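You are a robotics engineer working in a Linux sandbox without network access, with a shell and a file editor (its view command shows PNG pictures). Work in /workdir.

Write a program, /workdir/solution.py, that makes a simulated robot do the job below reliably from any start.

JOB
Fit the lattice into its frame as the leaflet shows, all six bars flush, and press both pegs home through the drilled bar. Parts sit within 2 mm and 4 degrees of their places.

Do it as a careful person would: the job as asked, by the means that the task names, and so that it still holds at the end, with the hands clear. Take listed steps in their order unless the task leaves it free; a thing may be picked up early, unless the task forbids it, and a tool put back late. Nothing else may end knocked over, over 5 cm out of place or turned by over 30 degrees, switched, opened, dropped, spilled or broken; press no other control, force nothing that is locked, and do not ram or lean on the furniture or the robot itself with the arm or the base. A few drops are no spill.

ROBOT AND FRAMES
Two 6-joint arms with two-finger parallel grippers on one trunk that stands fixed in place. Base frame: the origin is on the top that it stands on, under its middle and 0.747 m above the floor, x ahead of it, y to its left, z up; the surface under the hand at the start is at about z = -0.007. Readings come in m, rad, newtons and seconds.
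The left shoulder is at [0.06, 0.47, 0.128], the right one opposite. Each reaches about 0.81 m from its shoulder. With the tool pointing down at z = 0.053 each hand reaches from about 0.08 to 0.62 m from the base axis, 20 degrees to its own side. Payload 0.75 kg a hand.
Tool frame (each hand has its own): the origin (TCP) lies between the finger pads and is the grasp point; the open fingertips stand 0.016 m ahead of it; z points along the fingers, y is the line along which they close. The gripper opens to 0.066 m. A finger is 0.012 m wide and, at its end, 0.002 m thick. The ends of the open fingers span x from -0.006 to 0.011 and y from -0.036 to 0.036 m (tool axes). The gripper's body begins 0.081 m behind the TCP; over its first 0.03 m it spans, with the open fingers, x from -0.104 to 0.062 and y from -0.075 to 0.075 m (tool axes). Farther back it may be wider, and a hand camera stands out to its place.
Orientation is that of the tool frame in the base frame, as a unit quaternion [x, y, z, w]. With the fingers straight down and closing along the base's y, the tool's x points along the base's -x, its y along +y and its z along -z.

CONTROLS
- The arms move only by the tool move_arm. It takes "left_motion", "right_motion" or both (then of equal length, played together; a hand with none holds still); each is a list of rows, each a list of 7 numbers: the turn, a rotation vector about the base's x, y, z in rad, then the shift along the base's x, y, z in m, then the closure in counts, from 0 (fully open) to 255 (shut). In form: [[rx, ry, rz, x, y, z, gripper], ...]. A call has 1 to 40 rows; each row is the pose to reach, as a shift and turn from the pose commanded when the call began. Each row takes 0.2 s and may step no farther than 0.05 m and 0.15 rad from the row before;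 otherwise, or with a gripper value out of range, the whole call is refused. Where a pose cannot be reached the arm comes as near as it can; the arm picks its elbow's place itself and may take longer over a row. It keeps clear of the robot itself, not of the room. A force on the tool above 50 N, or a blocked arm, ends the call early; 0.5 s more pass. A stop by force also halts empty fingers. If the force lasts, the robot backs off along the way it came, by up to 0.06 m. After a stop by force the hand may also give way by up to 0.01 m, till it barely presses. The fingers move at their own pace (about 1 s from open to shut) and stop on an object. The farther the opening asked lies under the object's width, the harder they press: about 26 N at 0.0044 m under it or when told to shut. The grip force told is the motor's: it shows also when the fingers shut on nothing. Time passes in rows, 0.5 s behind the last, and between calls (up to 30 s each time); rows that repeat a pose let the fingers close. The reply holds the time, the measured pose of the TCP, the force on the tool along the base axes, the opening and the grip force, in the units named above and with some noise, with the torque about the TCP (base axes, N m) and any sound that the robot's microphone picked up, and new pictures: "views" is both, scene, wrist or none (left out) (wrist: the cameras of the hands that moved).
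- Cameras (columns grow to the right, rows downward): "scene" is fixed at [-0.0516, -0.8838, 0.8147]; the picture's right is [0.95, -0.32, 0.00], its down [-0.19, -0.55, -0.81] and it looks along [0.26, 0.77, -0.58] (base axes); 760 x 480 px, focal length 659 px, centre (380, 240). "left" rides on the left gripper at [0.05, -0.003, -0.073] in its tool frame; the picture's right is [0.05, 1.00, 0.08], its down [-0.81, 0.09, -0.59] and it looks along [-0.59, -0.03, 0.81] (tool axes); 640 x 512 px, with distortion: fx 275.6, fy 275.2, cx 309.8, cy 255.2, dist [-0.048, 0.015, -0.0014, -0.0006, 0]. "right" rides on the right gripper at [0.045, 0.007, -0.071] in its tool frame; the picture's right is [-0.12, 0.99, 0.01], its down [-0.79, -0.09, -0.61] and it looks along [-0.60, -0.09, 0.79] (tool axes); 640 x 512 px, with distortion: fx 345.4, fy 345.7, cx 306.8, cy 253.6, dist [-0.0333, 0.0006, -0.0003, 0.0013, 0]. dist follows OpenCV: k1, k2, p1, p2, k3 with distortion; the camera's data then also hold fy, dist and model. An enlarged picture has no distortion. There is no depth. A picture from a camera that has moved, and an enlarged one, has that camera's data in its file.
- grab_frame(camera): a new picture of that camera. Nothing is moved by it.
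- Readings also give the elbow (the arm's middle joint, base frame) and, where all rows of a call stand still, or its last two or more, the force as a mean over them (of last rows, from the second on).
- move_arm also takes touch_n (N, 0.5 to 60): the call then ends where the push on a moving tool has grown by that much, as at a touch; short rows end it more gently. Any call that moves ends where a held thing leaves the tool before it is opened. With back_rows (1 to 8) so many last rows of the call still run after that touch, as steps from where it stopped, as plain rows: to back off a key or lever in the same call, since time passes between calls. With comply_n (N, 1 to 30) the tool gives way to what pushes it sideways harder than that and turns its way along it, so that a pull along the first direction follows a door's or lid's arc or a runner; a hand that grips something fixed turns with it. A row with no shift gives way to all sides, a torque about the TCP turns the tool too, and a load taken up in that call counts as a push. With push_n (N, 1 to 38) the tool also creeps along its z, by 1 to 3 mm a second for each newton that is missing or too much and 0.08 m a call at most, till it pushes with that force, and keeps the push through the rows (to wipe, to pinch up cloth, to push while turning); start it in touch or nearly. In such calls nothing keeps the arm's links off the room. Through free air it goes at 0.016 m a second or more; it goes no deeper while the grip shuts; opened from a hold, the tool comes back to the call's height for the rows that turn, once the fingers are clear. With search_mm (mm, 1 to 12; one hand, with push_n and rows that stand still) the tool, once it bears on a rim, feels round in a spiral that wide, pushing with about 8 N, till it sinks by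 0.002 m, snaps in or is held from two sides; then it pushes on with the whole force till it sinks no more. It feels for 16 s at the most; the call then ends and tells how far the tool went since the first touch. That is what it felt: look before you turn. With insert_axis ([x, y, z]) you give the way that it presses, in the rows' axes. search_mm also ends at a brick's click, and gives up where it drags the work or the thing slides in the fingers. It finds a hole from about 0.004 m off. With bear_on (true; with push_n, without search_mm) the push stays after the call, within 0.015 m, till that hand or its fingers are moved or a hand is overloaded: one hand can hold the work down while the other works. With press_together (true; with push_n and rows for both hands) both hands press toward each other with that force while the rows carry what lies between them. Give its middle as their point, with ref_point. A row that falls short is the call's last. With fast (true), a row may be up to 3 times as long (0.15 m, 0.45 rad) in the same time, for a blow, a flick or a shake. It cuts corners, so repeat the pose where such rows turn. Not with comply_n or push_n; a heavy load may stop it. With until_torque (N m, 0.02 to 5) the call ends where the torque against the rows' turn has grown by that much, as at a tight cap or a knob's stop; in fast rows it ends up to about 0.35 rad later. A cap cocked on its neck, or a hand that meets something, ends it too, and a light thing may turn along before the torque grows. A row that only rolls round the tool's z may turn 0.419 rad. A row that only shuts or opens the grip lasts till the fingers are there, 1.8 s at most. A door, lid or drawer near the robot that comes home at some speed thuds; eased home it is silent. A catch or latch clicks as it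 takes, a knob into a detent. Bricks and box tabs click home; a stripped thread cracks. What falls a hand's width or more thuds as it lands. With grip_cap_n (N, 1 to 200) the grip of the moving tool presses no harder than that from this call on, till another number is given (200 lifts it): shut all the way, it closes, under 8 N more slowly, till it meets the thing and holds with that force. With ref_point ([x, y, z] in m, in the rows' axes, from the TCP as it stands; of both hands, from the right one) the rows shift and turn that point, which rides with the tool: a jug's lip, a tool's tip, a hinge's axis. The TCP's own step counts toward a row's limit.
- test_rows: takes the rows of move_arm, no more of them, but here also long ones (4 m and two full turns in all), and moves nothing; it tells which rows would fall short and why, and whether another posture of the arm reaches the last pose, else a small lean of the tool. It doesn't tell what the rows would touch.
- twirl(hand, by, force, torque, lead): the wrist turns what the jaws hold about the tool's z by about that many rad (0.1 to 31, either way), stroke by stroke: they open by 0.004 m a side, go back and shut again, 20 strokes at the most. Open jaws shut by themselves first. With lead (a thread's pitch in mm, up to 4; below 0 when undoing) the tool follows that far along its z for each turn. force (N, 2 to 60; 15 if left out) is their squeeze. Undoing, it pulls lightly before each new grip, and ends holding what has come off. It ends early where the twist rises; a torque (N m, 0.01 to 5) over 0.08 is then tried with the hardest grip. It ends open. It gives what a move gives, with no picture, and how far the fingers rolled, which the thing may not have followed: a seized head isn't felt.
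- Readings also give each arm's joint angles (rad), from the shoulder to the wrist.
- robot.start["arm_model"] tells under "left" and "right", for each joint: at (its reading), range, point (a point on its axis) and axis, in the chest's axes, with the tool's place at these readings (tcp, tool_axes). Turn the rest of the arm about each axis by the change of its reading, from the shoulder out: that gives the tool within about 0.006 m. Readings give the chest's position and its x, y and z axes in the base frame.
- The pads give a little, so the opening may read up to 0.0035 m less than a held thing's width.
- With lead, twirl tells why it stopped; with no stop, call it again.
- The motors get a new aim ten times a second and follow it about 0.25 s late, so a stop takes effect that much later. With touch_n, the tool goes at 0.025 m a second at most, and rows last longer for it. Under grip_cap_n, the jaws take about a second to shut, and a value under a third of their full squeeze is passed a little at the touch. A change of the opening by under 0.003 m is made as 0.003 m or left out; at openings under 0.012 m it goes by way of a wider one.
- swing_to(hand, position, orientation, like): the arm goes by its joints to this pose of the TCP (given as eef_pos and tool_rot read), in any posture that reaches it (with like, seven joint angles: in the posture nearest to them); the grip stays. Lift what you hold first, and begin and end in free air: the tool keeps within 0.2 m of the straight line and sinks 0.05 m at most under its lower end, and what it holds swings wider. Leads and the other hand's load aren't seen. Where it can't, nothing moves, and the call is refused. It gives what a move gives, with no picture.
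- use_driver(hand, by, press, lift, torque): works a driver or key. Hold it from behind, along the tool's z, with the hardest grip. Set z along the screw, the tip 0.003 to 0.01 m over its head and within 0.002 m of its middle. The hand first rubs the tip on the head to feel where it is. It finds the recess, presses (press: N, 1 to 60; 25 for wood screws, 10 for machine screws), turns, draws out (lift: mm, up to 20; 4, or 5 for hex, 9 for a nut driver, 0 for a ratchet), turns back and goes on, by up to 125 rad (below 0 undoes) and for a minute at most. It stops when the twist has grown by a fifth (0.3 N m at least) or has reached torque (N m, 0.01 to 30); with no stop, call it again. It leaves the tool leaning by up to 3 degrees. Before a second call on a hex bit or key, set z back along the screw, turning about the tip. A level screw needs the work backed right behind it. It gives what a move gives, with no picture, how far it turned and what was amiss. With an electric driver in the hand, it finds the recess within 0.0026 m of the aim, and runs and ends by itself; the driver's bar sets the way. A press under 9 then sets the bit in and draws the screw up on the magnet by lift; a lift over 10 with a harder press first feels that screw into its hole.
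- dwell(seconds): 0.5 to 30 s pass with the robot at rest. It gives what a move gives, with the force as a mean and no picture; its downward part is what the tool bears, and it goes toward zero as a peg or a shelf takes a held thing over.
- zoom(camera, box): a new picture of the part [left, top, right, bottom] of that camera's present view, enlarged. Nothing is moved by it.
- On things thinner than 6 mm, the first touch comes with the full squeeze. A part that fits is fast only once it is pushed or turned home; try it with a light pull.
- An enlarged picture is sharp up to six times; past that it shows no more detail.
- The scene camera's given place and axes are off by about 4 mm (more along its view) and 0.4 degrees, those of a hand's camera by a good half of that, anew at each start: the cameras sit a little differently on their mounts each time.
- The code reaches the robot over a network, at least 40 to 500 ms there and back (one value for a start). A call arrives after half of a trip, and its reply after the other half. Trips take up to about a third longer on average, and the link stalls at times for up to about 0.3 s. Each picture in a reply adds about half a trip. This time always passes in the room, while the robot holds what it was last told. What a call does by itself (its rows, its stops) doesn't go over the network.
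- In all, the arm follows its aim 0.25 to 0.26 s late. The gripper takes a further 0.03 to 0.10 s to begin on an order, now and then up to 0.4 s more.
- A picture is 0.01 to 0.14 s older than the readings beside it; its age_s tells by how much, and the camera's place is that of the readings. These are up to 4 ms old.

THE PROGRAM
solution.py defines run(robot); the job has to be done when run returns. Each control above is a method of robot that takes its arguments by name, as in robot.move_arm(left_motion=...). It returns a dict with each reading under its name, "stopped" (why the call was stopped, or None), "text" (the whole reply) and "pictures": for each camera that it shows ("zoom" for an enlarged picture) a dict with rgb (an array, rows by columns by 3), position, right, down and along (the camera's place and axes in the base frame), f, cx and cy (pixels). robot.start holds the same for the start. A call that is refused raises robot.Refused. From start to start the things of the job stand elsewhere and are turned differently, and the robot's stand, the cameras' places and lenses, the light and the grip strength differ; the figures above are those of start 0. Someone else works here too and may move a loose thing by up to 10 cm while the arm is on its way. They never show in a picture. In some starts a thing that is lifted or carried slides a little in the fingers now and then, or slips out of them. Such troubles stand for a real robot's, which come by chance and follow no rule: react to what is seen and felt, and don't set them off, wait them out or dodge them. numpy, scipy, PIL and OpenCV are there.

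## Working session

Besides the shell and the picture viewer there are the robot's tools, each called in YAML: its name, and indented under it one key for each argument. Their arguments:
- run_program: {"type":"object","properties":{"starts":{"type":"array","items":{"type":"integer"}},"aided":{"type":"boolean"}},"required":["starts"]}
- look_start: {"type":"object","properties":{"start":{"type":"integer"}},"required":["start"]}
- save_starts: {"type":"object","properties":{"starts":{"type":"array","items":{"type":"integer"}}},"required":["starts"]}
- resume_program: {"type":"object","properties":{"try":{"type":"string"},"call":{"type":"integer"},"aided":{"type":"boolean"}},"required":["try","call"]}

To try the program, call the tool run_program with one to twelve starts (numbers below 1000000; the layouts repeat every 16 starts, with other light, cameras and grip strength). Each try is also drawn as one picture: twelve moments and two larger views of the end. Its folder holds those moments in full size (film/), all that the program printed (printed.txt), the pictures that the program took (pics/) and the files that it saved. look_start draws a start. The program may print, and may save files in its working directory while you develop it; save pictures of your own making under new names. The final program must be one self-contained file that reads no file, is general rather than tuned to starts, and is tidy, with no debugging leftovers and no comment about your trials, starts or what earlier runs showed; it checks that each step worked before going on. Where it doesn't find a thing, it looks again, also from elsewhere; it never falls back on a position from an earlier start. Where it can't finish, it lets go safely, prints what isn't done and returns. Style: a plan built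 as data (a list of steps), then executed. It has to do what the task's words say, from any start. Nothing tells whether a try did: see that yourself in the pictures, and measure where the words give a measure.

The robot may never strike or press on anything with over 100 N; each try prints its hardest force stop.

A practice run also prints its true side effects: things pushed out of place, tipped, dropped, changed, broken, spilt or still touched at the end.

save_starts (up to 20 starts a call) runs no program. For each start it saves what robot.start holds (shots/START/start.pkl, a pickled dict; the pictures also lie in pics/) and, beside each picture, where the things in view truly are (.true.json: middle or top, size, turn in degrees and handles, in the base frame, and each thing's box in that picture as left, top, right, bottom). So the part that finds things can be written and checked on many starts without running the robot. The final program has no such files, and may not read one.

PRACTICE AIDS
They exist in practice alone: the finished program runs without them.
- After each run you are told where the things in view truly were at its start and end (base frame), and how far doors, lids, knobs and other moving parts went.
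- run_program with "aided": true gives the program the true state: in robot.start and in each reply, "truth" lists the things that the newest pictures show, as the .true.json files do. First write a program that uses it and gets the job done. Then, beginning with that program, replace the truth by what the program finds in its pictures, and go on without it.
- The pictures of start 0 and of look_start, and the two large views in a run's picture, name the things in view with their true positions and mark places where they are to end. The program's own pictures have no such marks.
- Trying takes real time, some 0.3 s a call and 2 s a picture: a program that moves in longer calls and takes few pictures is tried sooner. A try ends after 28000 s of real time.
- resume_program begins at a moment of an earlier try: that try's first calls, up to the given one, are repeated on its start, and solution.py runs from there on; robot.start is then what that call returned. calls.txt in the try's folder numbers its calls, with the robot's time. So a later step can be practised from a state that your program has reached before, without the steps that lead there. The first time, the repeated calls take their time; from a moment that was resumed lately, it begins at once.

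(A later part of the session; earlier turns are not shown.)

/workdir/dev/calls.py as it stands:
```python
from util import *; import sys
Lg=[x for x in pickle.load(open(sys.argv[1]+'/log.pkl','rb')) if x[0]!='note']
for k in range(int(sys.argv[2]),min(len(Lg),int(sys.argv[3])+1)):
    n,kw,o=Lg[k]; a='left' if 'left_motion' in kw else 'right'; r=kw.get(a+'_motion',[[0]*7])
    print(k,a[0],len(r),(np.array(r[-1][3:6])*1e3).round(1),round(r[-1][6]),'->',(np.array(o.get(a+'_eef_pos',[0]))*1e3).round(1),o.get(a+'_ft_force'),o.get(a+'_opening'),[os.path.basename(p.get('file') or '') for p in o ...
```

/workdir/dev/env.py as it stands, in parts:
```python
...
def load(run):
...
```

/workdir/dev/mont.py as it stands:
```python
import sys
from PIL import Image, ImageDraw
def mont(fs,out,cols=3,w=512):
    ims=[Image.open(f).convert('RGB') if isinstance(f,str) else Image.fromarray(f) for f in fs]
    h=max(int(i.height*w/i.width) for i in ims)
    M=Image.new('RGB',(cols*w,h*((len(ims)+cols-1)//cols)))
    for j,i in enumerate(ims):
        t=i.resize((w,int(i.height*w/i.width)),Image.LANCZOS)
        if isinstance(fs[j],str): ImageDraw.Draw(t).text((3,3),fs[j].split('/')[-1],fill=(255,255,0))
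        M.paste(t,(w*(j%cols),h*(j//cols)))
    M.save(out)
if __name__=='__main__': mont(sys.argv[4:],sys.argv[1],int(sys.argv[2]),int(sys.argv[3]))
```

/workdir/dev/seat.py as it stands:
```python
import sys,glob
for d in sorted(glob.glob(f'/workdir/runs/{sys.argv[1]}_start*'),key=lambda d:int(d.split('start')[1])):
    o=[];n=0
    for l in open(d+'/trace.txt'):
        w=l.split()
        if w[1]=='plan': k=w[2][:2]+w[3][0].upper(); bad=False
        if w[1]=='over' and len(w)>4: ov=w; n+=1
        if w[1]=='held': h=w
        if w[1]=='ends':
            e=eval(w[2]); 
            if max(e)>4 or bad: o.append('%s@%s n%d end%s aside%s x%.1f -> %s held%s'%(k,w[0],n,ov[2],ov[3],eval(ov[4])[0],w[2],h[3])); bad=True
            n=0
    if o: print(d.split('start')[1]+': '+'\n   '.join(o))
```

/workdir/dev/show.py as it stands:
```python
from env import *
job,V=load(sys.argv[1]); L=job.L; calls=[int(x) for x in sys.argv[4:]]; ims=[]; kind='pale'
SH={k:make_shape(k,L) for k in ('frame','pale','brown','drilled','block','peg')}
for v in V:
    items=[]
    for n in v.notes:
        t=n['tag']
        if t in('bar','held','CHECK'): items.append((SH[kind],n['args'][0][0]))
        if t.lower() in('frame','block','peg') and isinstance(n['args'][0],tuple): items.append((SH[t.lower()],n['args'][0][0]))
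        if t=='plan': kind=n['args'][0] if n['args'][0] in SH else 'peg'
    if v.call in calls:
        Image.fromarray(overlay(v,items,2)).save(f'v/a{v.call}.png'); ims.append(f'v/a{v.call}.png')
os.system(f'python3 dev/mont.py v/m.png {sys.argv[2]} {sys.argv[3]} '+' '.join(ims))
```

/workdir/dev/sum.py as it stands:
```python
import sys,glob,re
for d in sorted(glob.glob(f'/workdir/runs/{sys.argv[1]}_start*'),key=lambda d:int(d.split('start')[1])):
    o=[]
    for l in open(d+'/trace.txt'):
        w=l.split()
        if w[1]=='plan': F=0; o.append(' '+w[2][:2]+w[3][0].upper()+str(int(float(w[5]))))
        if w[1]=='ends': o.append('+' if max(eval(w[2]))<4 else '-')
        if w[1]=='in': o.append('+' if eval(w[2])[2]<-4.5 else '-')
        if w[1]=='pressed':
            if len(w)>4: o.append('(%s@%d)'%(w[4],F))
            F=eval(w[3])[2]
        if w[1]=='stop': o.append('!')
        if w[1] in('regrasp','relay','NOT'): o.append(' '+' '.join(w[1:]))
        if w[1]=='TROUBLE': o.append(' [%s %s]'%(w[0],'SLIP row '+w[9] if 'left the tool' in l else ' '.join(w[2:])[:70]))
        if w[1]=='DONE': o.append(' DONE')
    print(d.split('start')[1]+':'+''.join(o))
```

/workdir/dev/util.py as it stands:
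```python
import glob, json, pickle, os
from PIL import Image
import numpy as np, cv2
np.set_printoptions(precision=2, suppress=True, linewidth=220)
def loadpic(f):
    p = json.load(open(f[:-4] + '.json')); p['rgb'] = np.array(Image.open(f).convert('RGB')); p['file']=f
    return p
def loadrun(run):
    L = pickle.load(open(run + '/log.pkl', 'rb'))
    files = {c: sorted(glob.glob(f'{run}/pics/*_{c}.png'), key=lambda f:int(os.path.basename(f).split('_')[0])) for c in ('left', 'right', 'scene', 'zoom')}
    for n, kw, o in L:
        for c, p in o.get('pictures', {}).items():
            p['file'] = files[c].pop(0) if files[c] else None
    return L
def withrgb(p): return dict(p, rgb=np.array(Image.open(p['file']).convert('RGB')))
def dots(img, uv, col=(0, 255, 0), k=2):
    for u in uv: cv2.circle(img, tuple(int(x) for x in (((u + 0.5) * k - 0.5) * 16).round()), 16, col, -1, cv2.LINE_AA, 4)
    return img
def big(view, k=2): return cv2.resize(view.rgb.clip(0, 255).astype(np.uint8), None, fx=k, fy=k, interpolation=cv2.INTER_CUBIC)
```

run_program:
  starts: [5,21,16,17,18,19,20,22,24,25,26,27]
  aided: true

```text
start 5: the program ran to its end; ended at 554 s after 215 calls; force stops 0; side effects: none; picture: runs/020_start5/film.png
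truly, at the start (base frame, m): lattice frame middle [0.325, -0.03, 0.009], turned -16.0 degrees; pale lattice bar middle [0.319, -0.359, 0.009], turned 177.0 degrees; pale lattice bar middle [0.33, 0.357, 0.009], turned -164.0 degrees; pale lattice bar middle [0.331, 0.179, 0.009], turned -6.0 degrees; brown lattice bar middle [0.338, -0.237, 0.009], turned -13.0 degrees; drilled lattice bar middle [0.273, -0.286, 0.009], turned 1.0 degrees; brown lattice bar middle [0.359, 0.137, 0.009], turned -5.0 degrees; dark peg middle [0.277, 0.271, 0.025], turned 60.0 degrees; dark peg middle [0.316, 0.277, 0.025], turned -94.0 degrees; peg block middle [0.297, 0.274, 0.008], turned 10.0 degrees; lattice leaflet middle [0.607, -0.022, 0.121], turned -97.0 degrees
truly, at the end (base frame, m): lattice frame middle [0.326, -0.035, 0.009], turned -15.0 degrees; pale lattice bar middle [0.378, -0.049, 0.009], turned -105.0 degrees; pale lattice bar middle [0.274, -0.022, 0.009], turned 75.0 degrees; pale lattice bar middle [0.326, -0.035, 0.009], turned -105.0 degrees; brown lattice bar middle [0.312, -0.087, 0.009], turned -15.0 degrees; drilled lattice bar middle [0.325, -0.035, 0.009], turned -15.0 degrees; brown lattice bar middle [0.339, 0.017, 0.009], turned -15.0 degrees; dark peg middle [0.22, -0.008, 0.017], turned 30.0 degrees; brass spacer middle [0.194, -0.404, 0.008], turned -113.0 degrees; brass spacer middle [0.36, -0.438, 0.008], turned -51.0 degrees; red wedge middle [0.289, 0.597, 0.027], turned -76.0 degrees; peg block middle [0.295, 0.273, 0.008], turned 9.0 degrees; dowel block middle [0.161, 0.625, 0.008], turned 21.0 degrees; guide bar middle [0.376, -0.667, 0.006], turned -96.0 degrees; drill jig leaflet middle [0.554, -0.681, 0.121], turned -95.0 degrees
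Trying to fit the first pale bar: the pale bar is not where it was
All steps are done.

start 21: the program ran to its end; ended at 560 s after 192 calls; force stops 0; side effects: none; picture: runs/020_start21/film.png
truly, at the start (base frame, m): lattice frame middle [0.325, -0.03, 0.009], turned -16.0 degrees; pale lattice bar middle [0.319, -0.359, 0.009], turned 177.0 degrees; pale lattice bar middle [0.33, 0.357, 0.009], turned -164.0 degrees; pale lattice bar middle [0.331, 0.179, 0.009], turned -6.0 degrees; brown lattice bar middle [0.338, -0.237, 0.009], turned -13.0 degrees; drilled lattice bar middle [0.273, -0.286, 0.009], turned 1.0 degrees; brown lattice bar middle [0.359, 0.137, 0.009], turned -5.0 degrees; dark peg middle [0.277, 0.271, 0.025], turned 60.0 degrees; dark peg middle [0.316, 0.278, 0.025], turned -94.0 degrees; peg block middle [0.296, 0.274, 0.008], turned 10.0 degrees; lattice leaflet middle [0.607, -0.022, 0.121], turned -97.0 degrees; brass spacer middle [0.194, -0.404, 0.008], turned -113.0 degrees; red wedge middle [0.289, 0.597, 0.027], turned -76.0 degrees; brass spacer middle [0.36, -0.438, 0.008], turned -51.0 degrees
truly, at the end (base frame, m): lattice frame middle [0.323, -0.024, 0.009], turned -16.0 degrees; pale lattice bar middle [0.374, -0.039, 0.009], turned -106.0 degrees; pale lattice bar middle [0.271, -0.009, 0.009], turned 74.0 degrees; pale lattice bar middle [0.323, -0.024, 0.009], turned -106.0 degrees; brown lattice bar middle [0.308, -0.076, 0.009], turned -16.0 degrees; drilled lattice bar middle [0.323, -0.024, 0.009], turned -16.0 degrees; brown lattice bar middle [0.338, 0.027, 0.009], turned -16.0 degrees; dark peg middle [0.219, 0.007, 0.017], turned 30.0 degrees; brass spacer middle [0.194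, -0.404, 0.008], turned -113.0 degrees; brass spacer middle [0.36, -0.438, 0.008], turned -51.0 degrees; red wedge middle [0.289, 0.597, 0.027], turned -76.0 degrees; peg block middle [0.296, 0.275, 0.008], turned 9.0 degrees; short rail blank middle [0.172, -0.65, 0.009], turned -93.0 degrees; guide bar middle [0.376, -0.667, 0.006], turned -96.0 degrees; drill jig leaflet middle [0.554, -0.681, 0.121], turned -95.0 degrees
All steps are done.

start 16: the program ran to its end; ended at 561 s after 216 calls; force stops 0; side effects: none; picture: runs/020_start16/film.png
truly, at the start (base frame, m): lattice frame middle [0.301, 0.055, 0.004], turned -91.0 degrees; pale lattice bar middle [0.205, 0.239, 0.004], turned 23.0 degrees; pale lattice bar middle [0.256, -0.146, 0.004], turned 175.0 degrees; pale lattice bar middle [0.269, -0.096, 0.004], turned -1.0 degrees; brown lattice bar middle [0.307, 0.315, 0.004], turned 4.0 degrees; drilled lattice bar middle [0.189, -0.224, 0.004], turned 2.0 degrees; brown lattice bar middle [0.282, 0.52, 0.004], turned -24.0 degrees; dark peg middle [0.195, 0.376, 0.018], turned 122.0 degrees; dark peg middle [0.232, 0.367, 0.018], turned -95.0 degrees; guide bar middle [0.412, -0.486, 0.0], turned -104.0 degrees; drill jig leaflet middle [0.575, -0.534, 0.124], turned -90.0 degrees; brass spacer middle [0.317, -0.294, 0.005], turned -135.0 degrees; peg block middle [0.213, 0.372, 0.002], turned -14.0 degrees; bush block middle [0.293, -0.76, 0.003], turned 0.0 degrees; lattice leaflet middle [0.542, 0.03, 0.124], turned -87.0 degrees
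truly, at the end (base frame, m): lattice frame middle [0.3, 0.052, 0.004], turned -92.0 degrees; pale lattice bar middle [0.301, 0.103, 0.004], turned -2.0 degrees; pale lattice bar middle [0.298, 0.0, 0.004], turned 178.0 degrees; pale lattice bar middle [0.3, 0.052, 0.004], turned -2.0 degrees; brown lattice bar middle [0.351, 0.05, 0.004], turned -92.0 degrees; drilled lattice bar middle [0.3, 0.052, 0.004], turned 88.0 degrees; brown lattice bar middle [0.248, 0.053, 0.004], turned -92.0 degrees; dark peg middle [0.303, 0.157, 0.01], turned 107.0 degrees; peg block middle [0.212, 0.374, 0.002], turned -13.0 degrees; brass spacer middle [0.195, -0.323, 0.005], turned -114.0 degrees; brass spacer middle [0.317, -0.294, 0.005], turned -135.0 degrees; guide bar middle [0.412, -0.486, 0.0], turned -104.0 degrees; short rail blank middle [0.186, -0.601, 0.003], turned -124.0 degrees; drill jig leaflet middle [0.575, -0.534, 0.124], turned -90.0 degrees; red wedge middle [0.283, 0.737, 0.022], turned -111.0 degrees; dowel block middle [0.084, 0.725, 0.004], turned 56.0 degrees
Trying to fit the drilled bar: the drilled bar is not where it was
All steps are done.

start 17: the program ran to its end; ended at 615 s after 221 calls; force stops 0; side effects: none; picture: runs/020_start17/film.png
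truly, at the start (base frame, m): lattice frame middle [0.248, 0.004, 0.002], turned -95.0 degrees; pale lattice bar middle [0.29, 0.164, 0.002], turned 1.0 degrees; pale lattice bar middle [0.284, 0.236, 0.002], turned 10.0 degrees; pale lattice bar middle [0.214, -0.246, 0.002], turned -171.0 degrees; brown lattice bar middle [0.234, -0.19, 0.002], turned 7.0 degrees; drilled lattice bar middle [0.441, 0.405, 0.002], turned -171.0 degrees; brown lattice bar middle [0.288, -0.322, 0.002], turned -11.0 degrees; dark peg middle [0.384, 0.331, 0.018], turned 115.0 degrees; dark peg middle [0.425, 0.34, 0.018], turned -25.0 degrees; lattice leaflet middle [0.571, -0.005, 0.128], turned -91.0 degrees; brass spacer middle [0.356, -0.392, 0.002], turned -143.0 degrees; brass spacer middle [0.239, -0.386, 0.002], turned -35.0 degrees; peg block middle [0.404, 0.336, 0.0], turned 13.0 degrees
truly, at the end (base frame, m): lattice frame middle [0.247, -0.001, 0.002], turned -95.0 degrees; pale lattice bar middle [0.247, -0.001, 0.002], turned -6.0 degrees; pale lattice bar middle [0.252, 0.055, 0.002], turned -6.0 degrees; pale lattice bar middle [0.241, -0.056, 0.002], turned 174.0 degrees; brown lattice bar middle [0.191, 0.005, 0.002], turned 84.0 degrees; drilled lattice bar middle [0.247, -0.001, 0.002], turned 84.0 degrees; brown lattice bar middle [0.302, -0.006, 0.002], turned 84.0 degrees; dark peg middle [0.236, -0.113, 0.01], turned 65.0 degrees; dark peg middle [0.257, 0.112, 0.01], turned -8.0 degrees; brass spacer middle [0.239, -0.386, 0.002], turned -35.0 degrees; brass spacer middle [0.356, -0.392, 0.002], turned -143.0 degrees; peg block middle [0.407, 0.335, 0.0], turned 14.0 degrees; short rail blank middle [0.206, -0.618, 0.002], turned -117.0 degrees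; red wedge middle [0.305, 0.661, 0.019], turned -135.0 degrees; guide bar middle [0.409, -0.618, -0.002], turned -99.0 degrees; dowel block middle [0.091, 0.675, 0.001], turned 25.0 degrees
Trying to fit the first brown bar: that is not a brown bar
Trying to set the first peg: the peg is not where it was
All steps are done.

start 18: the program ran to its end; ended at 421 s after 128 calls; force stops 0; side effects: none; picture: runs/020_start18/film.png
truly, at the start (base frame, m): lattice frame middle [0.251, 0.013, 0.008], turned -72.0 degrees; pale lattice bar middle [0.22, 0.18, 0.008], turned 18.0 degrees; pale lattice bar middle [0.412, -0.248, 0.008], turned -175.0 degrees; pale lattice bar middle [0.31, -0.179, 0.008], turned 9.0 degrees; brown lattice bar middle [0.203, 0.233, 0.008], turned 22.0 degrees; drilled lattice bar middle [0.301, -0.131, 0.008], turned 14.0 degrees; brown lattice bar middle [0.064, 0.272, 0.008], turned -176.0 degrees; dark peg middle [0.206, 0.359, 0.024], turned -152.0 degrees; dark peg middle [0.246, 0.363, 0.024], turned -109.0 degrees; guide bar middle [0.476, -0.517, 0.004], turned -78.0 degrees; brass spacer middle [0.389, -0.32, 0.007], turned -124.0 degrees; peg block middle [0.226, 0.361, 0.006], turned 6.0 degrees; short rail blank middle [0.263, -0.595, 0.008], turned -95.0 degrees; brass spacer middle [0.297, -0.304, 0.007], turned -90.0 degrees; drill jig leaflet middle [0.677, -0.487, 0.136], turned -76.0 degrees; bush block middle [0.455, -0.773, 0.006], turned 14.0 degrees
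truly, at the end (base frame, m): lattice frame middle [0.25, 0.014, 0.008], turned -72.0 degrees; pale lattice bar middle [0.211, 0.161, 0.004], turned 17.0 degrees; pale lattice bar middle [0.25, 0.014, 0.008], turned -162.0 degrees; pale lattice bar middle [0.233, 0.065, 0.008], turned 18.0 degrees; brown lattice bar middle [0.203, 0.233, 0.008], turned 22.0 degrees; drilled lattice bar middle [0.301, -0.131, 0.008], turned 14.0 degrees; brown lattice bar middle [0.064, 0.272, 0.008], turned -176.0 degrees; dark peg middle [0.206, 0.359, 0.024], turned -152.0 degrees; dark peg middle [0.246, 0.363, 0.024], turned -109.0 degrees; peg block middle [0.226, 0.361, 0.006], turned 6.0 degrees; brass spacer middle [0.297, -0.304, 0.007], turned -90.0 degrees; short rail blank middle [0.263, -0.595, 0.008], turned -95.0 degrees; brass spacer middle [0.389, -0.32, 0.007], turned -124.0 degrees; red wedge middle [0.116, 0.617, 0.023], turned -73.0 degrees; guide bar middle [0.476, -0.517, 0.004], turned -78.0 degrees; drill jig leaflet middle [0.677, -0.487, 0.136], turned -76.0 degrees
Trying to fit the first pale bar: the left arm stopped: stopped in row 4 (left hand): the held thing left the tool; the commanded pose is now the measured one
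Trying to fit the third pale bar: no loose pale bar is seen
Trying to fit the third pale bar: no loose pale bar is seen
Trying to fit the third pale bar: no loose pale bar is seen
Trying to fit the third pale bar: no loose pale bar is seen
Trying to fit the third pale bar: no loose pale bar is seen
Not done: fit the third pale bar; fit the first brown bar; fit the second brown bar; fit the drilled bar; set the first peg; press the first peg home; set the second peg; press the second peg home; check that all bars are flush

start 19: the program ran to its end; ended at 479 s after 197 calls; force stops 0; side effects: none; picture: runs/020_start19/film.png
truly, at the start (base frame, m): lattice frame middle [0.317, -0.006, 0.007], turned -77.0 degrees; pale lattice bar middle [0.28, -0.187, 0.007], turned -166.0 degrees; pale lattice bar middle [0.418, -0.249, 0.007], turned 13.0 degrees; pale lattice bar middle [0.298, 0.222, 0.007], turned -164.0 degrees; brown lattice bar middle [0.291, 0.157, 0.007], turned -162.0 degrees; drilled lattice bar middle [0.154, 0.241, 0.007], turned -174.0 degrees; brown lattice bar middle [0.46, -0.197, 0.007], turned 10.0 degrees; dark peg middle [0.298, 0.322, 0.023], turned 45.0 degrees; dark peg middle [0.337, 0.338, 0.023], turned 135.0 degrees; lattice leaflet middle [0.585, 0.108, 0.133], turned -79.0 degrees; brass spacer middle [0.379, -0.327, 0.006], turned -83.0 degrees; peg block middle [0.317, 0.33, 0.005], turned 22.0 degrees; brass spacer middle [0.445, -0.322, 0.006], turned -108.0 degrees
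truly, at the end (base frame, m): lattice frame middle [0.314, 0.001, 0.007], turned -77.0 degrees; pale lattice bar middle [0.314, 0.001, 0.007], turned -167.0 degrees; pale lattice bar middle [0.327, -0.055, 0.007], turned 13.0 degrees; pale lattice bar middle [0.301, 0.056, 0.007], turned -167.0 degrees; brown lattice bar middle [0.37, 0.014, 0.007], turned -77.0 degrees; drilled lattice bar middle [0.314, 0.0, 0.007], turned 103.0 degrees; brown lattice bar middle [0.259, -0.012, 0.007], turned 103.0 degrees; dark peg middle [0.288, 0.113, 0.014], turned 18.0 degrees; dark peg middle [0.341, -0.112, 0.015], turned 52.0 degrees; peg block middle [0.316, 0.33, 0.005], turned 23.0 degrees; brass spacer middle [0.379, -0.327, 0.006], turned -83.0 degrees; short rail blank middle [0.283, -0.619, 0.007], turned -88.0 degrees; red wedge middle [0.219, 0.654, 0.022], turned -87.0 degrees; brass spacer middle [0.445, -0.322, 0.006], turned -108.0 degrees; dowel block middle [0.017, 0.62, 0.006], turned 8.0 degrees; guide bar middle [0.582, -0.586, 0.003], turned -73.0 degrees
All steps are done.

start 20: the program ran to its end; ended at 471 s after 190 calls; force stops 0; side effects: none; picture: runs/020_start20/film.png
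truly, at the start (base frame, m): lattice frame middle [0.21, 0.007, 0.003], turned 98.0 degrees; pale lattice bar middle [0.281, -0.143, 0.003], turned -172.0 degrees; pale lattice bar middle [0.339, -0.278, 0.003], turned -155.0 degrees; pale lattice bar middle [0.195, 0.191, 0.003], turned 7.0 degrees; brown lattice bar middle [0.342, 0.328, 0.003], turned -170.0 degrees; drilled lattice bar middle [0.234, 0.231, 0.003], turned -170.0 degrees; brown lattice bar middle [0.311, -0.204, 0.003], turned 16.0 degrees; dark peg middle [0.1, 0.305, 0.018], turned -60.0 degrees; dark peg middle [0.139, 0.307, 0.018], turned -72.0 degrees; lattice leaflet middle [0.495, 0.089, 0.122], turned -80.0 degrees; brass spacer middle [0.373, -0.333, 0.003], turned -86.0 degrees; peg block middle [0.12, 0.306, 0.002], turned 2.0 degrees; brass spacer middle [0.26, -0.388, 0.003], turned -108.0 degrees
truly, at the end (base frame, m): lattice frame middle [0.211, 0.011, 0.003], turned 98.0 degrees; pale lattice bar middle [0.211, 0.011, 0.003], turned -172.0 degrees; pale lattice bar middle [0.218, -0.042, 0.003], turned -172.0 degrees; pale lattice bar middle [0.204, 0.063, 0.003], turned 8.0 degrees; brown lattice bar middle [0.263, 0.018, 0.003], turned 98.0 degrees; drilled lattice bar middle [0.211, 0.011, 0.003], turned 98.0 degrees; brown lattice bar middle [0.159, 0.003, 0.003], turned 98.0 degrees; dark peg middle [0.196, 0.117, 0.01], turned -53.0 degrees; dark peg middle [0.226, -0.095, 0.01], turned -83.0 degrees; brass spacer middle [0.26, -0.388, 0.003], turned -108.0 degrees; short rail blank middle [0.218, -0.564, 0.004], turned -105.0 degrees; brass spacer middle [0.373, -0.333, 0.003], turned -86.0 degrees; peg block middle [0.12, 0.306, 0.002], turned 1.0 degrees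; guide bar middle [0.508, -0.529, 0.0], turned -84.0 degrees; drill jig leaflet middle [0.637, -0.512, 0.122], turned -80.0 degrees; bush block middle [0.394, -0.781, 0.002], turned 10.0 degrees
All steps are done.

start 22: the program ran to its end; ended at 621 s after 226 calls; force stops 0; side effects: none; picture: runs/020_start22/film.png
truly, at the start (base frame, m): lattice frame middle [0.234, 0.168, 0.003], turned -176.0 degrees; pale lattice bar middle [0.319, 0.313, 0.003], turned 4.0 degrees; pale lattice bar middle [0.257, 0.59, 0.003], turned 20.0 degrees; pale lattice bar middle [0.277, -0.05, 0.003], turned 176.0 degrees; brown lattice bar middle [0.321, -0.124, 0.003], turned 8.0 degrees; drilled lattice bar middle [0.287, -0.183, 0.003], turned -180.0 degrees; brown lattice bar middle [0.349, 0.379, 0.003], turned 4.0 degrees; dark peg middle [0.298, 0.467, 0.018], turned 22.0 degrees; dark peg middle [0.335, 0.47, 0.018], turned 69.0 degrees; guide bar middle [0.48, -0.445, 0.001], turned -88.0 degrees; short rail blank middle [0.264, -0.393, 0.003], turned -90.0 degrees; bush block middle [0.408, -0.663, 0.003], turned 7.0 degrees; brass spacer middle [0.345, -0.267, 0.004], turned -131.0 degrees; drill jig leaflet middle [0.659, -0.402, 0.128], turned -82.0 degrees; brass spacer middle [0.41, -0.245, 0.004], turned -46.0 degrees; peg block middle [0.317, 0.469, 0.002], turned 4.0 degrees
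truly, at the end (base frame, m): lattice frame middle [0.231, 0.164, 0.003], turned -177.0 degrees; pale lattice bar middle [0.231, 0.164, 0.003], turned -87.0 degrees; pale lattice bar middle [0.281, 0.167, 0.003], turned -87.0 degrees; pale lattice bar middle [0.181, 0.161, 0.003], turned 93.0 degrees; brown lattice bar middle [0.234, 0.114, 0.003], turned 3.0 degrees; drilled lattice bar middle [0.231, 0.164, 0.003], turned -177.0 degrees; brown lattice bar middle [0.228, 0.214, 0.003], turned 3.0 degrees; dark peg middle [0.332, 0.17, 0.01], turned 2.0 degrees; dark peg middle [0.129, 0.159, 0.01], turned 11.0 degrees; peg block middle [0.315, 0.47, 0.002], turned 5.0 degrees; short rail blank middle [0.264, -0.393, 0.003], turned -90.0 degrees; brass spacer middle [0.345, -0.267, 0.004], turned -131.0 degrees; guide bar middle [0.48, -0.445, 0.001], turned -88.0 degrees; brass spacer middle [0.41, -0.245, 0.004], turned -46.0 degrees; bush block middle [0.408, -0.663, 0.003], turned 7.0 degrees; red wedge middle [0.18, 0.744, 0.018], turned -75.0 degrees
Trying to fit the third pale bar: the hand does not get to the pale bar
All steps are done.

start 24: the program ran to its end; ended at 534 s after 211 calls; force stops 0; side effects: none; picture: runs/020_start24/film.png
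truly, at the start (base frame, m): lattice frame middle [0.299, -0.107, 0.009], turned -107.0 degrees; pale lattice bar middle [0.331, 0.063, 0.009], turned -3.0 degrees; pale lattice bar middle [0.255, 0.251, 0.009], turned 149.0 degrees; pale lattice bar middle [0.354, -0.444, 0.009], turned 163.0 degrees; brown lattice bar middle [0.302, -0.303, 0.009], turned 167.0 degrees; drilled lattice bar middle [0.407, 0.112, 0.009], turned 175.0 degrees; brown lattice bar middle [0.249, -0.333, 0.009], turned -9.0 degrees; dark peg middle [0.454, 0.227, 0.025], turned 89.0 degrees; peg block middle [0.474, 0.223, 0.008], turned -12.0 degrees; lattice leaflet middle [0.584, -0.208, 0.128], turned -97.0 degrees; brass spacer middle [0.277, -0.512, 0.009], turned -142.0 degrees; brass spacer middle [0.223, -0.5, 0.009], turned -84.0 degrees
truly, at the end (base frame, m): lattice frame middle [0.293, -0.098, 0.009], turned -107.0 degrees; pale lattice bar middle [0.293, -0.098, 0.009], turned -17.0 degrees; pale lattice bar middle [0.309, -0.045, 0.009], turned 163.0 degrees; pale lattice bar middle [0.277, -0.151, 0.009], turned 163.0 degrees; brown lattice bar middle [0.24, -0.082, 0.009], turned -107.0 degrees; drilled lattice bar middle [0.293, -0.098, 0.009], turned 73.0 degrees; brown lattice bar middle [0.346, -0.114, 0.009], turned 73.0 degrees; dark peg middle [0.325, 0.009, 0.017], turned 61.0 degrees; dark peg middle [0.261, -0.205, 0.017], turned 92.0 degrees; red wedge middle [0.309, 0.532, 0.026], turned -43.0 degrees; brass spacer middle [0.277, -0.512, 0.009], turned -142.0 degrees; brass spacer middle [0.223, -0.5, 0.009], turned -84.0 degrees; dowel block middle [0.258, 0.6, 0.008], turned 16.0 degrees; short rail blank middle [0.155, -0.643, 0.009], turned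 -108.0 degrees; guide bar middle [0.364, -0.725, 0.006], turned -89.0 degrees; peg block middle [0.474, 0.222, 0.008], turned -13.0 degrees
Trying to fit the first pale bar: the pale bar is not where it was
All steps are done.

start 25: the program ran to its end; ended at 700 s after 244 calls; force stops 0; side effects: none; picture: runs/020_start25/film.png
truly, at the start (base frame, m): lattice frame middle [0.301, 0.058, 0.005], turned -76.0 degrees; pale lattice bar middle [0.281, 0.204, 0.005], turned 10.0 degrees; pale lattice bar middle [0.372, -0.266, 0.005], turned -166.0 degrees; pale lattice bar middle [0.246, 0.307, 0.005], turned 7.0 degrees; brown lattice bar middle [0.257, -0.132, 0.005], turned 22.0 degrees; drilled lattice bar middle [0.326, 0.27, 0.005], turned -163.0 degrees; brown lattice bar middle [0.319, -0.189, 0.005], turned -162.0 degrees; dark peg middle [0.336, 0.433, 0.02], turned 35.0 degrees; dark peg middle [0.371, 0.45, 0.02], turned 148.0 degrees; lattice leaflet middle [0.554, 0.067, 0.124], turned -74.0 degrees; brass spacer middle [0.434, -0.349, 0.005], turned -40.0 degrees; brass spacer middle [0.3, -0.386, 0.005], turned -48.0 degrees; peg block middle [0.353, 0.442, 0.003], turned 26.0 degrees
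truly, at the end (base frame, m): lattice frame middle [0.302, 0.062, 0.005], turned -76.0 degrees; pale lattice bar middle [0.302, 0.061, 0.005], turned 14.0 degrees; pale lattice bar middle [0.315, 0.011, 0.005], turned -166.0 degrees; pale lattice bar middle [0.289, 0.113, 0.005], turned 14.0 degrees; brown lattice bar middle [0.353, 0.074, 0.005], turned 104.0 degrees; drilled lattice bar middle [0.302, 0.062, 0.005], turned 104.0 degrees; brown lattice bar middle [0.251, 0.049, 0.005], turned -76.0 degrees; dark peg middle [0.328, -0.041, 0.012], turned -18.0 degrees; dark peg middle [0.276, 0.165, 0.012], turned 171.0 degrees; brass spacer middle [0.3, -0.386, 0.005], turned -48.0 degrees; peg block middle [0.351, 0.441, 0.003], turned 25.0 degrees; short rail blank middle [0.29, -0.546, 0.005], turned -73.0 degrees; brass spacer middle [0.434, -0.349, 0.005], turned -40.0 degrees; red wedge middle [0.119, 0.683, 0.02], turned -83.0 degrees; guide bar middle [0.532, -0.495, 0.001], turned -89.0 degrees; bush block middle [0.468, -0.75, 0.004], turned 12.0 degrees
Trying to fit the first pale bar: the pale bar is not where it was
Trying to fit the first pale bar: the hand does not get to the pale bar
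All steps are done.

start 26: the program ran to its end; ended at 525 s after 193 calls; force stops 0; side effects: none; picture: runs/020_start26/film.png
truly, at the start (base frame, m): lattice frame middle [0.318, -0.022, 0.007], turned -82.0 degrees; pale lattice bar middle [0.372, 0.428, 0.007], turned 172.0 degrees; pale lattice bar middle [0.36, 0.265, 0.007], turned -170.0 degrees; pale lattice bar middle [0.321, -0.311, 0.007], turned -178.0 degrees; brown lattice bar middle [0.372, 0.197, 0.007], turned 28.0 degrees; drilled lattice bar middle [0.385, -0.202, 0.007], turned 171.0 degrees; brown lattice bar middle [0.294, -0.26, 0.007], turned 3.0 degrees; dark peg middle [0.4, 0.327, 0.024], turned 161.0 degrees; dark peg middle [0.443, 0.328, 0.024], turned 141.0 degrees; peg block middle [0.421, 0.327, 0.006], turned 1.0 degrees; lattice leaflet middle [0.616, 0.002, 0.121], turned -87.0 degrees; brass spacer middle [0.373, -0.367, 0.006], turned -94.0 degrees; brass spacer middle [0.437, -0.367, 0.006], turned -76.0 degrees
truly, at the end (base frame, m): lattice frame middle [0.315, -0.022, 0.007], turned -82.0 degrees; pale lattice bar middle [0.307, 0.035, 0.007], turned -172.0 degrees; pale lattice bar middle [0.315, -0.022, 0.007], turned -172.0 degrees; pale lattice bar middle [0.324, -0.079, 0.007], turned -172.0 degrees; brown lattice bar middle [0.373, -0.014, 0.007], turned 98.0 degrees; drilled lattice bar middle [0.315, -0.022, 0.007], turned -82.0 degrees; brown lattice bar middle [0.258, -0.031, 0.007], turned 98.0 degrees; dark peg middle [0.332, -0.138, 0.015], turned 162.0 degrees; dark peg middle [0.298, 0.094, 0.015], turned 162.0 degrees; short rail blank middle [0.233, -0.561, 0.007], turned -95.0 degrees; brass spacer middle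 [0.373, -0.367, 0.006], turned -94.0 degrees; red wedge middle [0.232, 0.625, 0.024], turned -140.0 degrees; peg block middle [0.421, 0.328, 0.006], turned 0.0 degrees; brass spacer middle [0.437, -0.367, 0.006], turned -76.0 degrees; guide bar middle [0.491, -0.562, 0.003], turned -74.0 degrees
All steps are done.

start 27: the program ran to its end; ended at 561 s after 212 calls; force stops 0; side effects: none; picture: runs/020_start27/film.png
truly, at the start (base frame, m): lattice frame middle [0.255, 0.029, 0.007], turned -74.0 degrees; pale lattice bar middle [0.26, 0.197, 0.007], turned 13.0 degrees; pale lattice bar middle [0.388, -0.239, 0.007], turned -177.0 degrees; pale lattice bar middle [0.278, -0.211, 0.007], turned -172.0 degrees; brown lattice bar middle [0.205, -0.149, 0.007], turned 12.0 degrees; drilled lattice bar middle [0.194, 0.253, 0.007], turned -169.0 degrees; brown lattice bar middle [0.288, 0.351, 0.007], turned -163.0 degrees; brass spacer middle [0.403, -0.292, 0.006], turned -114.0 degrees; lattice leaflet middle [0.558, 0.076, 0.135], turned -85.0 degrees; brass spacer middle [0.237, -0.354, 0.006], turned -29.0 degrees; peg block middle [0.093, 0.304, 0.005], turned -13.0 degrees
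truly, at the end (base frame, m): lattice frame middle [0.253, 0.023, 0.007], turned -74.0 degrees; pale lattice bar middle [0.238, 0.077, 0.007], turned 16.0 degrees; pale lattice bar middle [0.268, -0.03, 0.007], turned -164.0 degrees; pale lattice bar middle [0.253, 0.024, 0.007], turned -164.0 degrees; brown lattice bar middle [0.2, 0.009, 0.007], turned 106.0 degrees; drilled lattice bar middle [0.253, 0.023, 0.007], turned 106.0 degrees; brown lattice bar middle [0.306, 0.039, 0.007], turned 106.0 degrees; dark peg middle [0.222, 0.131, 0.014], turned -174.0 degrees; short rail blank middle [0.25, -0.514, 0.007], turned -67.0 degrees; brass spacer middle [0.237, -0.354, 0.006], turned -29.0 degrees; brass spacer middle [0.403, -0.292, 0.006], turned -114.0 degrees; peg block middle [0.092, 0.304, 0.005], turned -13.0 degrees; guide bar middle [0.483, -0.508, 0.003], turned -97.0 degrees; red wedge middle [0.175, 0.705, 0.022], turned -29.0 degrees; drill jig leaflet middle [0.644, -0.513, 0.135], turned -82.0 degrees; bush block middle [0.396, -0.777, 0.006], turned 8.0 degrees
Trying to fit the second pale bar: the pale bar is not where it was
All steps are done.
```

```bash
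cd /workdir && cat > dev/truth.py <<'E'
import sys,glob,pickle,numpy as np
for d in sorted(glob.glob(f'/workdir/runs/{sys.argv[1]}_start*'),key=lambda d:int(d.split('start')[1])):
    Lg=pickle.load(open(d+'/log.pkl','rb')); t=[o['truth'] for n,k,o in Lg if o.get('truth') and o.get('pictures')][-1]
    t=t if isinstance(t,list) else t['things']
    fr=[x for x in t if x['name']=='lattice frame']
    if fr: print(d.split('start')[1],[(round(np.hypot(*(np.array(x['middle'])-fr[0]['middle'])[:2])*1e3),round((x['middle'][2]-fr[0]['middle'][2])*1e3,1)) for x in t if x['name']=='dark peg'],end='; ')
E
python3 dev/truth.py 020; python3 dev/sum.py 020 | cut -c1-300; python3 dev/seat.py 020 | grep -c '@'; grep -B4 -h 'does not get\|not a brown\|peg is not where' runs/020_start*/trace.txt | cut -c1-100; awk '$1>=20 && $1<=45' runs/020_start18/trace.txt | grep -v 'holes\|brown\|block' | cut -c1-100
```

```text
5: paL0 [23 the pale bar is not where it was] paL0+ paL8+ paR0+ brL0+ brR0+ drR0+ peL33+ prR16(True@34) peL10+ prL0(True@26) DONE
16: paL0+ paR16+ paR0+ brL0+ brL0+ drR8 [109 the drilled bar is not where it was] drR8+ peL18+ prR0(True@19) peL10+ prL0(True@28) DONE
17: paL0-+ paL0+ paR0+ brL0 [80 that is not a brown bar] brR0+ brR0+ drL0+ peL18 [145 the peg is not where it was] peL18+ prR0(True@5) peL10+ prL0(True@9) DONE
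18: paL0 [28 SLIP row 4] paR8+ paR0+ [74 no loose pale bar is seen] [87 no loose pale bar is seen] [100 no loose pale bar is seen] [113 no loose pale bar is seen] [126 no loose pale bar is seen] NOT
19: paL0+ paR0+ paR0+ brL0+ brR0+ drL0+ peL33+ prR0(True@15) peL10+ prL0(True@14) DONE
20: paL0+ paR0+ paR0+ brL0+ brR0+ drL0+ peL18+ prR0(True@14) peL10+ prL0(True@12) DONE
21: paL0+ paL8+ paR0+ brL0+ brR0+ drR0+ peL33+ prR16(True@9) peL10+ prL0(True@13) DONE
22: paL0+ paL0+ paL8 [60 the hand does not get to the pale bar] paL8+ brL0+ brR30+ relay inf 0.9 drL8+ peL18+ prL0(True@14) peL18+ prL0(True@15) DONE
24: paL16 [23 the pale bar is not where it was] paL16+ paL30+ paR0+ brR0+ brR0+ drL23+ peL40-+ prR0(True@7) peL10+ prL0(True@5) DONE
25: paL0 [23 the pale bar is not where it was] paL0 [42 the hand does not get to the pale bar] paL0- regrasp+ paL0+ paR0+ brR23+ brR0+ drL0+ peL18+ prR0(True@14) peL10+ prL0(True@12) DONE
26: paL0+ paL8+ paR0+ brL8+ brR0+ drR0+ peL33+ prR0(True@12) peL18+ prL0(True@11) DONE
27: paL0+ paR0 [39 the pale bar is not where it was] paR0+ paR0+ brL0+ brR0-+ drL0+ peL18+ prR0(True@10) peL10+ prL0(True@12) DONE
6
78 CHECK 0.97/204 [0.2,-0.1,0.1,-0.1,2.8,0.3]
78 plan brown left 0.59 0.0 [8.6,-94.8]
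80 bar 1.00/194 [-1.3,-0.2,6.,-1.3,-3.1,1.7]
80 holes 1.16
80 TROUBLE that is not a brown bar
--
144 CHECK 1.00/114 [0.2,-0.,-1.7,0.,13.8,0.1]
144 plan peg left 0.41 18.0 [-23.,-73.1]
145 block 0.98/82 [-0.4,1.2,-0.1,0.1,0.2,7.8]
145 peg 0.52/14 [0.1,-0.1,0.,-0.3,1.2,-0.1]
145 TROUBLE the peg is not where it was
--
56 plan pale left 1.16 8.0 [-3.8,-86.6]
57 bar 0.96/243 [0.3,-0.2,-1.,-0.2,0.5,-0.]
58 bar 0.99/194 [-0.1,0.1,-0.2,0.3,-1.4,-0.2]
60 grasp [2.2,-3.2,4.4,-10.9,-1.2,5.1]
60 TROUBLE the hand does not get to the pale bar
--
37 plan pale left 0.22 0.0 [6.4,13.1]
39 bar 1.00/230 [0.6,-0.8,0.8,0.4,0.9,0.1]
40 bar 1.00/201 [-0.4,-0.1,-0.6,0.2,-0.1,-1.5]
42 grasp [-1.,-0.1,17.7,-3.1,3.3,0.9]
42 TROUBLE the hand does not get to the pale bar
20 sightings [0.96,0.97,0.92,0.9,0.85,0.92,0.89]
20 side 0.2383
20 refound 0.93/1013 [0.1,-0.,-0.6,0.6,-0.5,-0.6]
20 candidate pale 1.21 [0.31,-0.18,0.01] 0.17 [0.72,0.26]
20 candidate pale 1.19 [0.21,0.18,0.01] 0.33 [0.68,0.83]
20 candidate pale 1.17 [0.41,-0.24,0.01] 0.1 [2.3,1.7]
20 candidate pale 0.99 [0.2,0.24,0.01] 0.38 [-0.61,-1.23]
20 candidate pale 0.95 [0.3,-0.13,0.01] 0.25 [-0.22,-0.34]
20 candidate pale 0.72 [0.46,-0.49,0.01] -1.35 [-2.9,-3.]
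20 plan pale left 0.28 0.0 [18.9,18.2]
22 bar 0.98/230 [-0.3,0.4,-0.5,-0.5,0.3,-0.6]
23 bar 1.00/199 [-0.6,0.1,0.3,0.6,-0.7,-0.8]
25 grasp [2.,0.7,-0.3,3.2,-2.6,2.5]
28 TROUBLE the left arm stopped: stopped in row 4 (left hand): the held thing left the tool; the com
43 refound 0.93/1630 [0.,-0.,0.8,-0.7,-0.,1.1]
43 candidate pale 1.23 [0.31,-0.17,0.01] 0.17 [-0.37,-0.53]
43 candidate pale 1.17 [0.41,-0.24,0.01] 0.1 [0.69,0.01]
43 candidate pale 0.93 [0.3,-0.13,0.01] 0.25 [-1.73,-1.49]
43 candidate pale 0.87 [0.2,0.23,0.01] 0.38 [-2.3,-3.7]
43 candidate pale 0.82 [0.45,-0.46,0.01] -1.36 [-5.1,-4.5]
43 candidate pale 0.75 [0.21,0.16,0.] 0.31 [-8.3,-7.7]
43 candidate pale 1.06 [0.31,-0.17,0.01] 0.17 [-0.11,-0.13]
43 candidate pale 0.98 [0.41,-0.24,0.01] 0.1 [0.1,0.2]
43 plan pale right 0.65 8.0 [9.8,18.2]
44 bar 1.00/234 [-0.4,0.,0.1,0.4,-0.5,-1.6]
45 bar 0.98/181 [-1.2,-0.4,0.,-0.4,0.8,-1.3]Traceback (most recent call last):
  File "/workdir/dev/truth.py", line 6, in <module>
    if fr: print(d.split('start')[1],[(round(np.hypot(*(np.array(x['middle'])-fr[0]['middle'])[:2])*1e3),round((x['middle'][2]-fr[0]['middle'][2])*1e3,1)) for x in t if x['name']=='dark peg'],end='; ')
                                                                 ~^^^^^^^^^^
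KeyError: 'middle'
```

```bash
cd /workdir && python3 - <<'E'
import pickle
Lg=pickle.load(open('runs/020_start18/log.pkl','rb')); t=[o['truth'] for n,k,o in Lg if o.get('truth') and o.get('pictures')][-1]; print(str(t)[:500])
E
python3 dev/calls.py runs/020_start25 40 44 | cut -c1-120; python3 dev/calls.py runs/020_start22 58 60 | cut -c1-100;  python3 dev/calls.py runs/020_start18 26 31 | cut -c1-100; grep -e 'candidate brown' -A1 runs/020_start17/trace.txt | head -8;  grep 'candidate pale' runs/020_start25/trace.txt | awk '$4>1.1'; python3 dev/show.py runs/020_start18 2 640 33 34 35 43
```

```text
[{'name': 'lattice frame', 'centre': [0.25, 0.014, 0.008], 'size': [0.239, 0.239, 0.023], 'yaw': -72.0, 'tilt': 0, 'foot_top_z': [-0.004, 0.02]}, {'name': 'pale lattice bar', 'centre': [0.211, 0.161, 0.004], 'size': [0.239, 0.015, 0.023], 'yaw': 17.0, 'tilt': 90, 'foot_top_z': [-0.004, 0.011]}, {'name': 'pale lattice bar', 'centre': [0.25, 0.014, 0.008], 'size': [0.239, 0.015, 0.023], 'yaw': -162.0, 'tilt': 0, 'foot_top_z': [-0.004, 0.02]}, {'name': 'pale lattice bar', 'centre': [0.233, 0.065, 0
40 l 10 [ -16.3   -2.3 -153.4] 144 -> [168.  344.1  62.3] [1.3, 1.0, 1.8] 0.029 [''] {'left hand out of reach, approache
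41 l 5 [ -3.8   0.3 -26.7] 144 -> [164.  345.   36.3] [2.1, 0.8, 3.2] 0.029 [] {"left joints allow a turn about the tool
42 l 4 [  0.3  -0.7 -18.6] 144 -> [164.3 344.5  35.2] [1.5, 1.2, 3.2] 0.029 [] {'left hand out of reach, approached as f
43 l 1 [ 1.8 -2.4  3. ] 144 -> [163.8 344.9  35.2] [1.0, 3.0, -1.1] 0.029 [] {"left joints allow a turn about the tool's
44 l 2 [0. 0. 0.] 100 -> [164.1 342.9  35.5] [0.2, 0.7, -3.5] 0.0394 [] {"left joints allow a turn about the tool's z of
58 l 10 [ -11.4  -46.7 -143.9] 147 -> [248.  -47.4  52.7] [-3.5, 13.4, -0.5] 0.0278 [''] {"left join
59 l 4 [  9.2   3.2 -25.3] 147 -> [253.  -48.5  28.4] [-4.0, 11.1, 0.5] 0.0278 [] {"left joints allo
60 l 3 [  2.8  -0.3 -13.8] 147 -> [258.5 -51.5  19.1] [-0.4, -3.0, 3.0] 0.0278 [] {"left joints allo
26 l 2 [0. 0. 0.] 255 -> [197.2 169.8  21.8] [-0.8, 3.3, 3.0] 0.0143 [] {"left joints allow a turn a
27 l 4 [ 4.1 -3.7 37.2] 255 -> [196.9 169.8  50.2] [-1.4, 0.1, -4.6] 0.0143 [] {"left joints allow a
28 l 12 [  13.5 -113.9   35.3] 255 -> [170.  161.2  89.1] [1.6, -1.1, -0.2] 0.0 [''] {'stopped': 'st
29 l 4 [0. 0. 0.] 255 -> [170.  161.2  89.1] [1.0, 0.3, -0.9] 0.0 [] {"left joints allow a turn abou
30 l 1 [ 0.6 -1.4  4. ] 255 -> [169.5 162.5  88.8] [-0.5, 1.2, -3.1] 0.0 [] {"left joints allow a tu
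31 l 2 [0. 0. 0.] 212 -> [169.1 162.5  89. ] [0.2, 2.4, -3.9] 0.0109 [] {"left joints allow a turn a
20 candidate brown 1.28 [0.29,-0.32,-0.] -0.21 [0.12,-0.07]
20 holes 0.01
20 candidate brown 1.2 [0.23,-0.19,0.] 0.11 [0.17,0.31]
20 holes 0.0
20 candidate brown 1.19 [0.45,0.4,-0.01] 0.15 [-5.8,-6.]
20 holes 0.34
20 candidate brown 1.05 [0.21,-0.25,-0.] 0.16 [-0.04,-0.05]
20 candidate brown 1.0 [0.19,-0.64,-0.] 1.1 [-2.6,-2.7]
20 candidate pale 1.24 [0.28,0.2,0.01] 0.17 [0.86,0.88]
20 candidate pale 1.24 [0.24,0.3,0.] 0.12 [0.42,-0.06]
20 candidate pale 1.23 [0.37,-0.27,0.01] 0.24 [0.96,0.1]
37 candidate pale 1.26 [0.28,0.2,0.] 0.17 [-0.15,-0.2]
37 candidate pale 1.22 [0.18,0.34,0.] 0.11 [-0.02,0.15]
37 candidate pale 1.18 [0.37,-0.27,0.01] 0.24 [0.45,-0.04]
56 candidate pale 1.24 [0.28,0.2,0.01] 0.17 [-0.13,-0.31]
56 candidate pale 1.23 [0.18,0.34,0.01] 0.11 [0.16,-0.16]
56 candidate pale 1.2 [0.37,-0.27,0.01] 0.24 [0.95,0.12]
```

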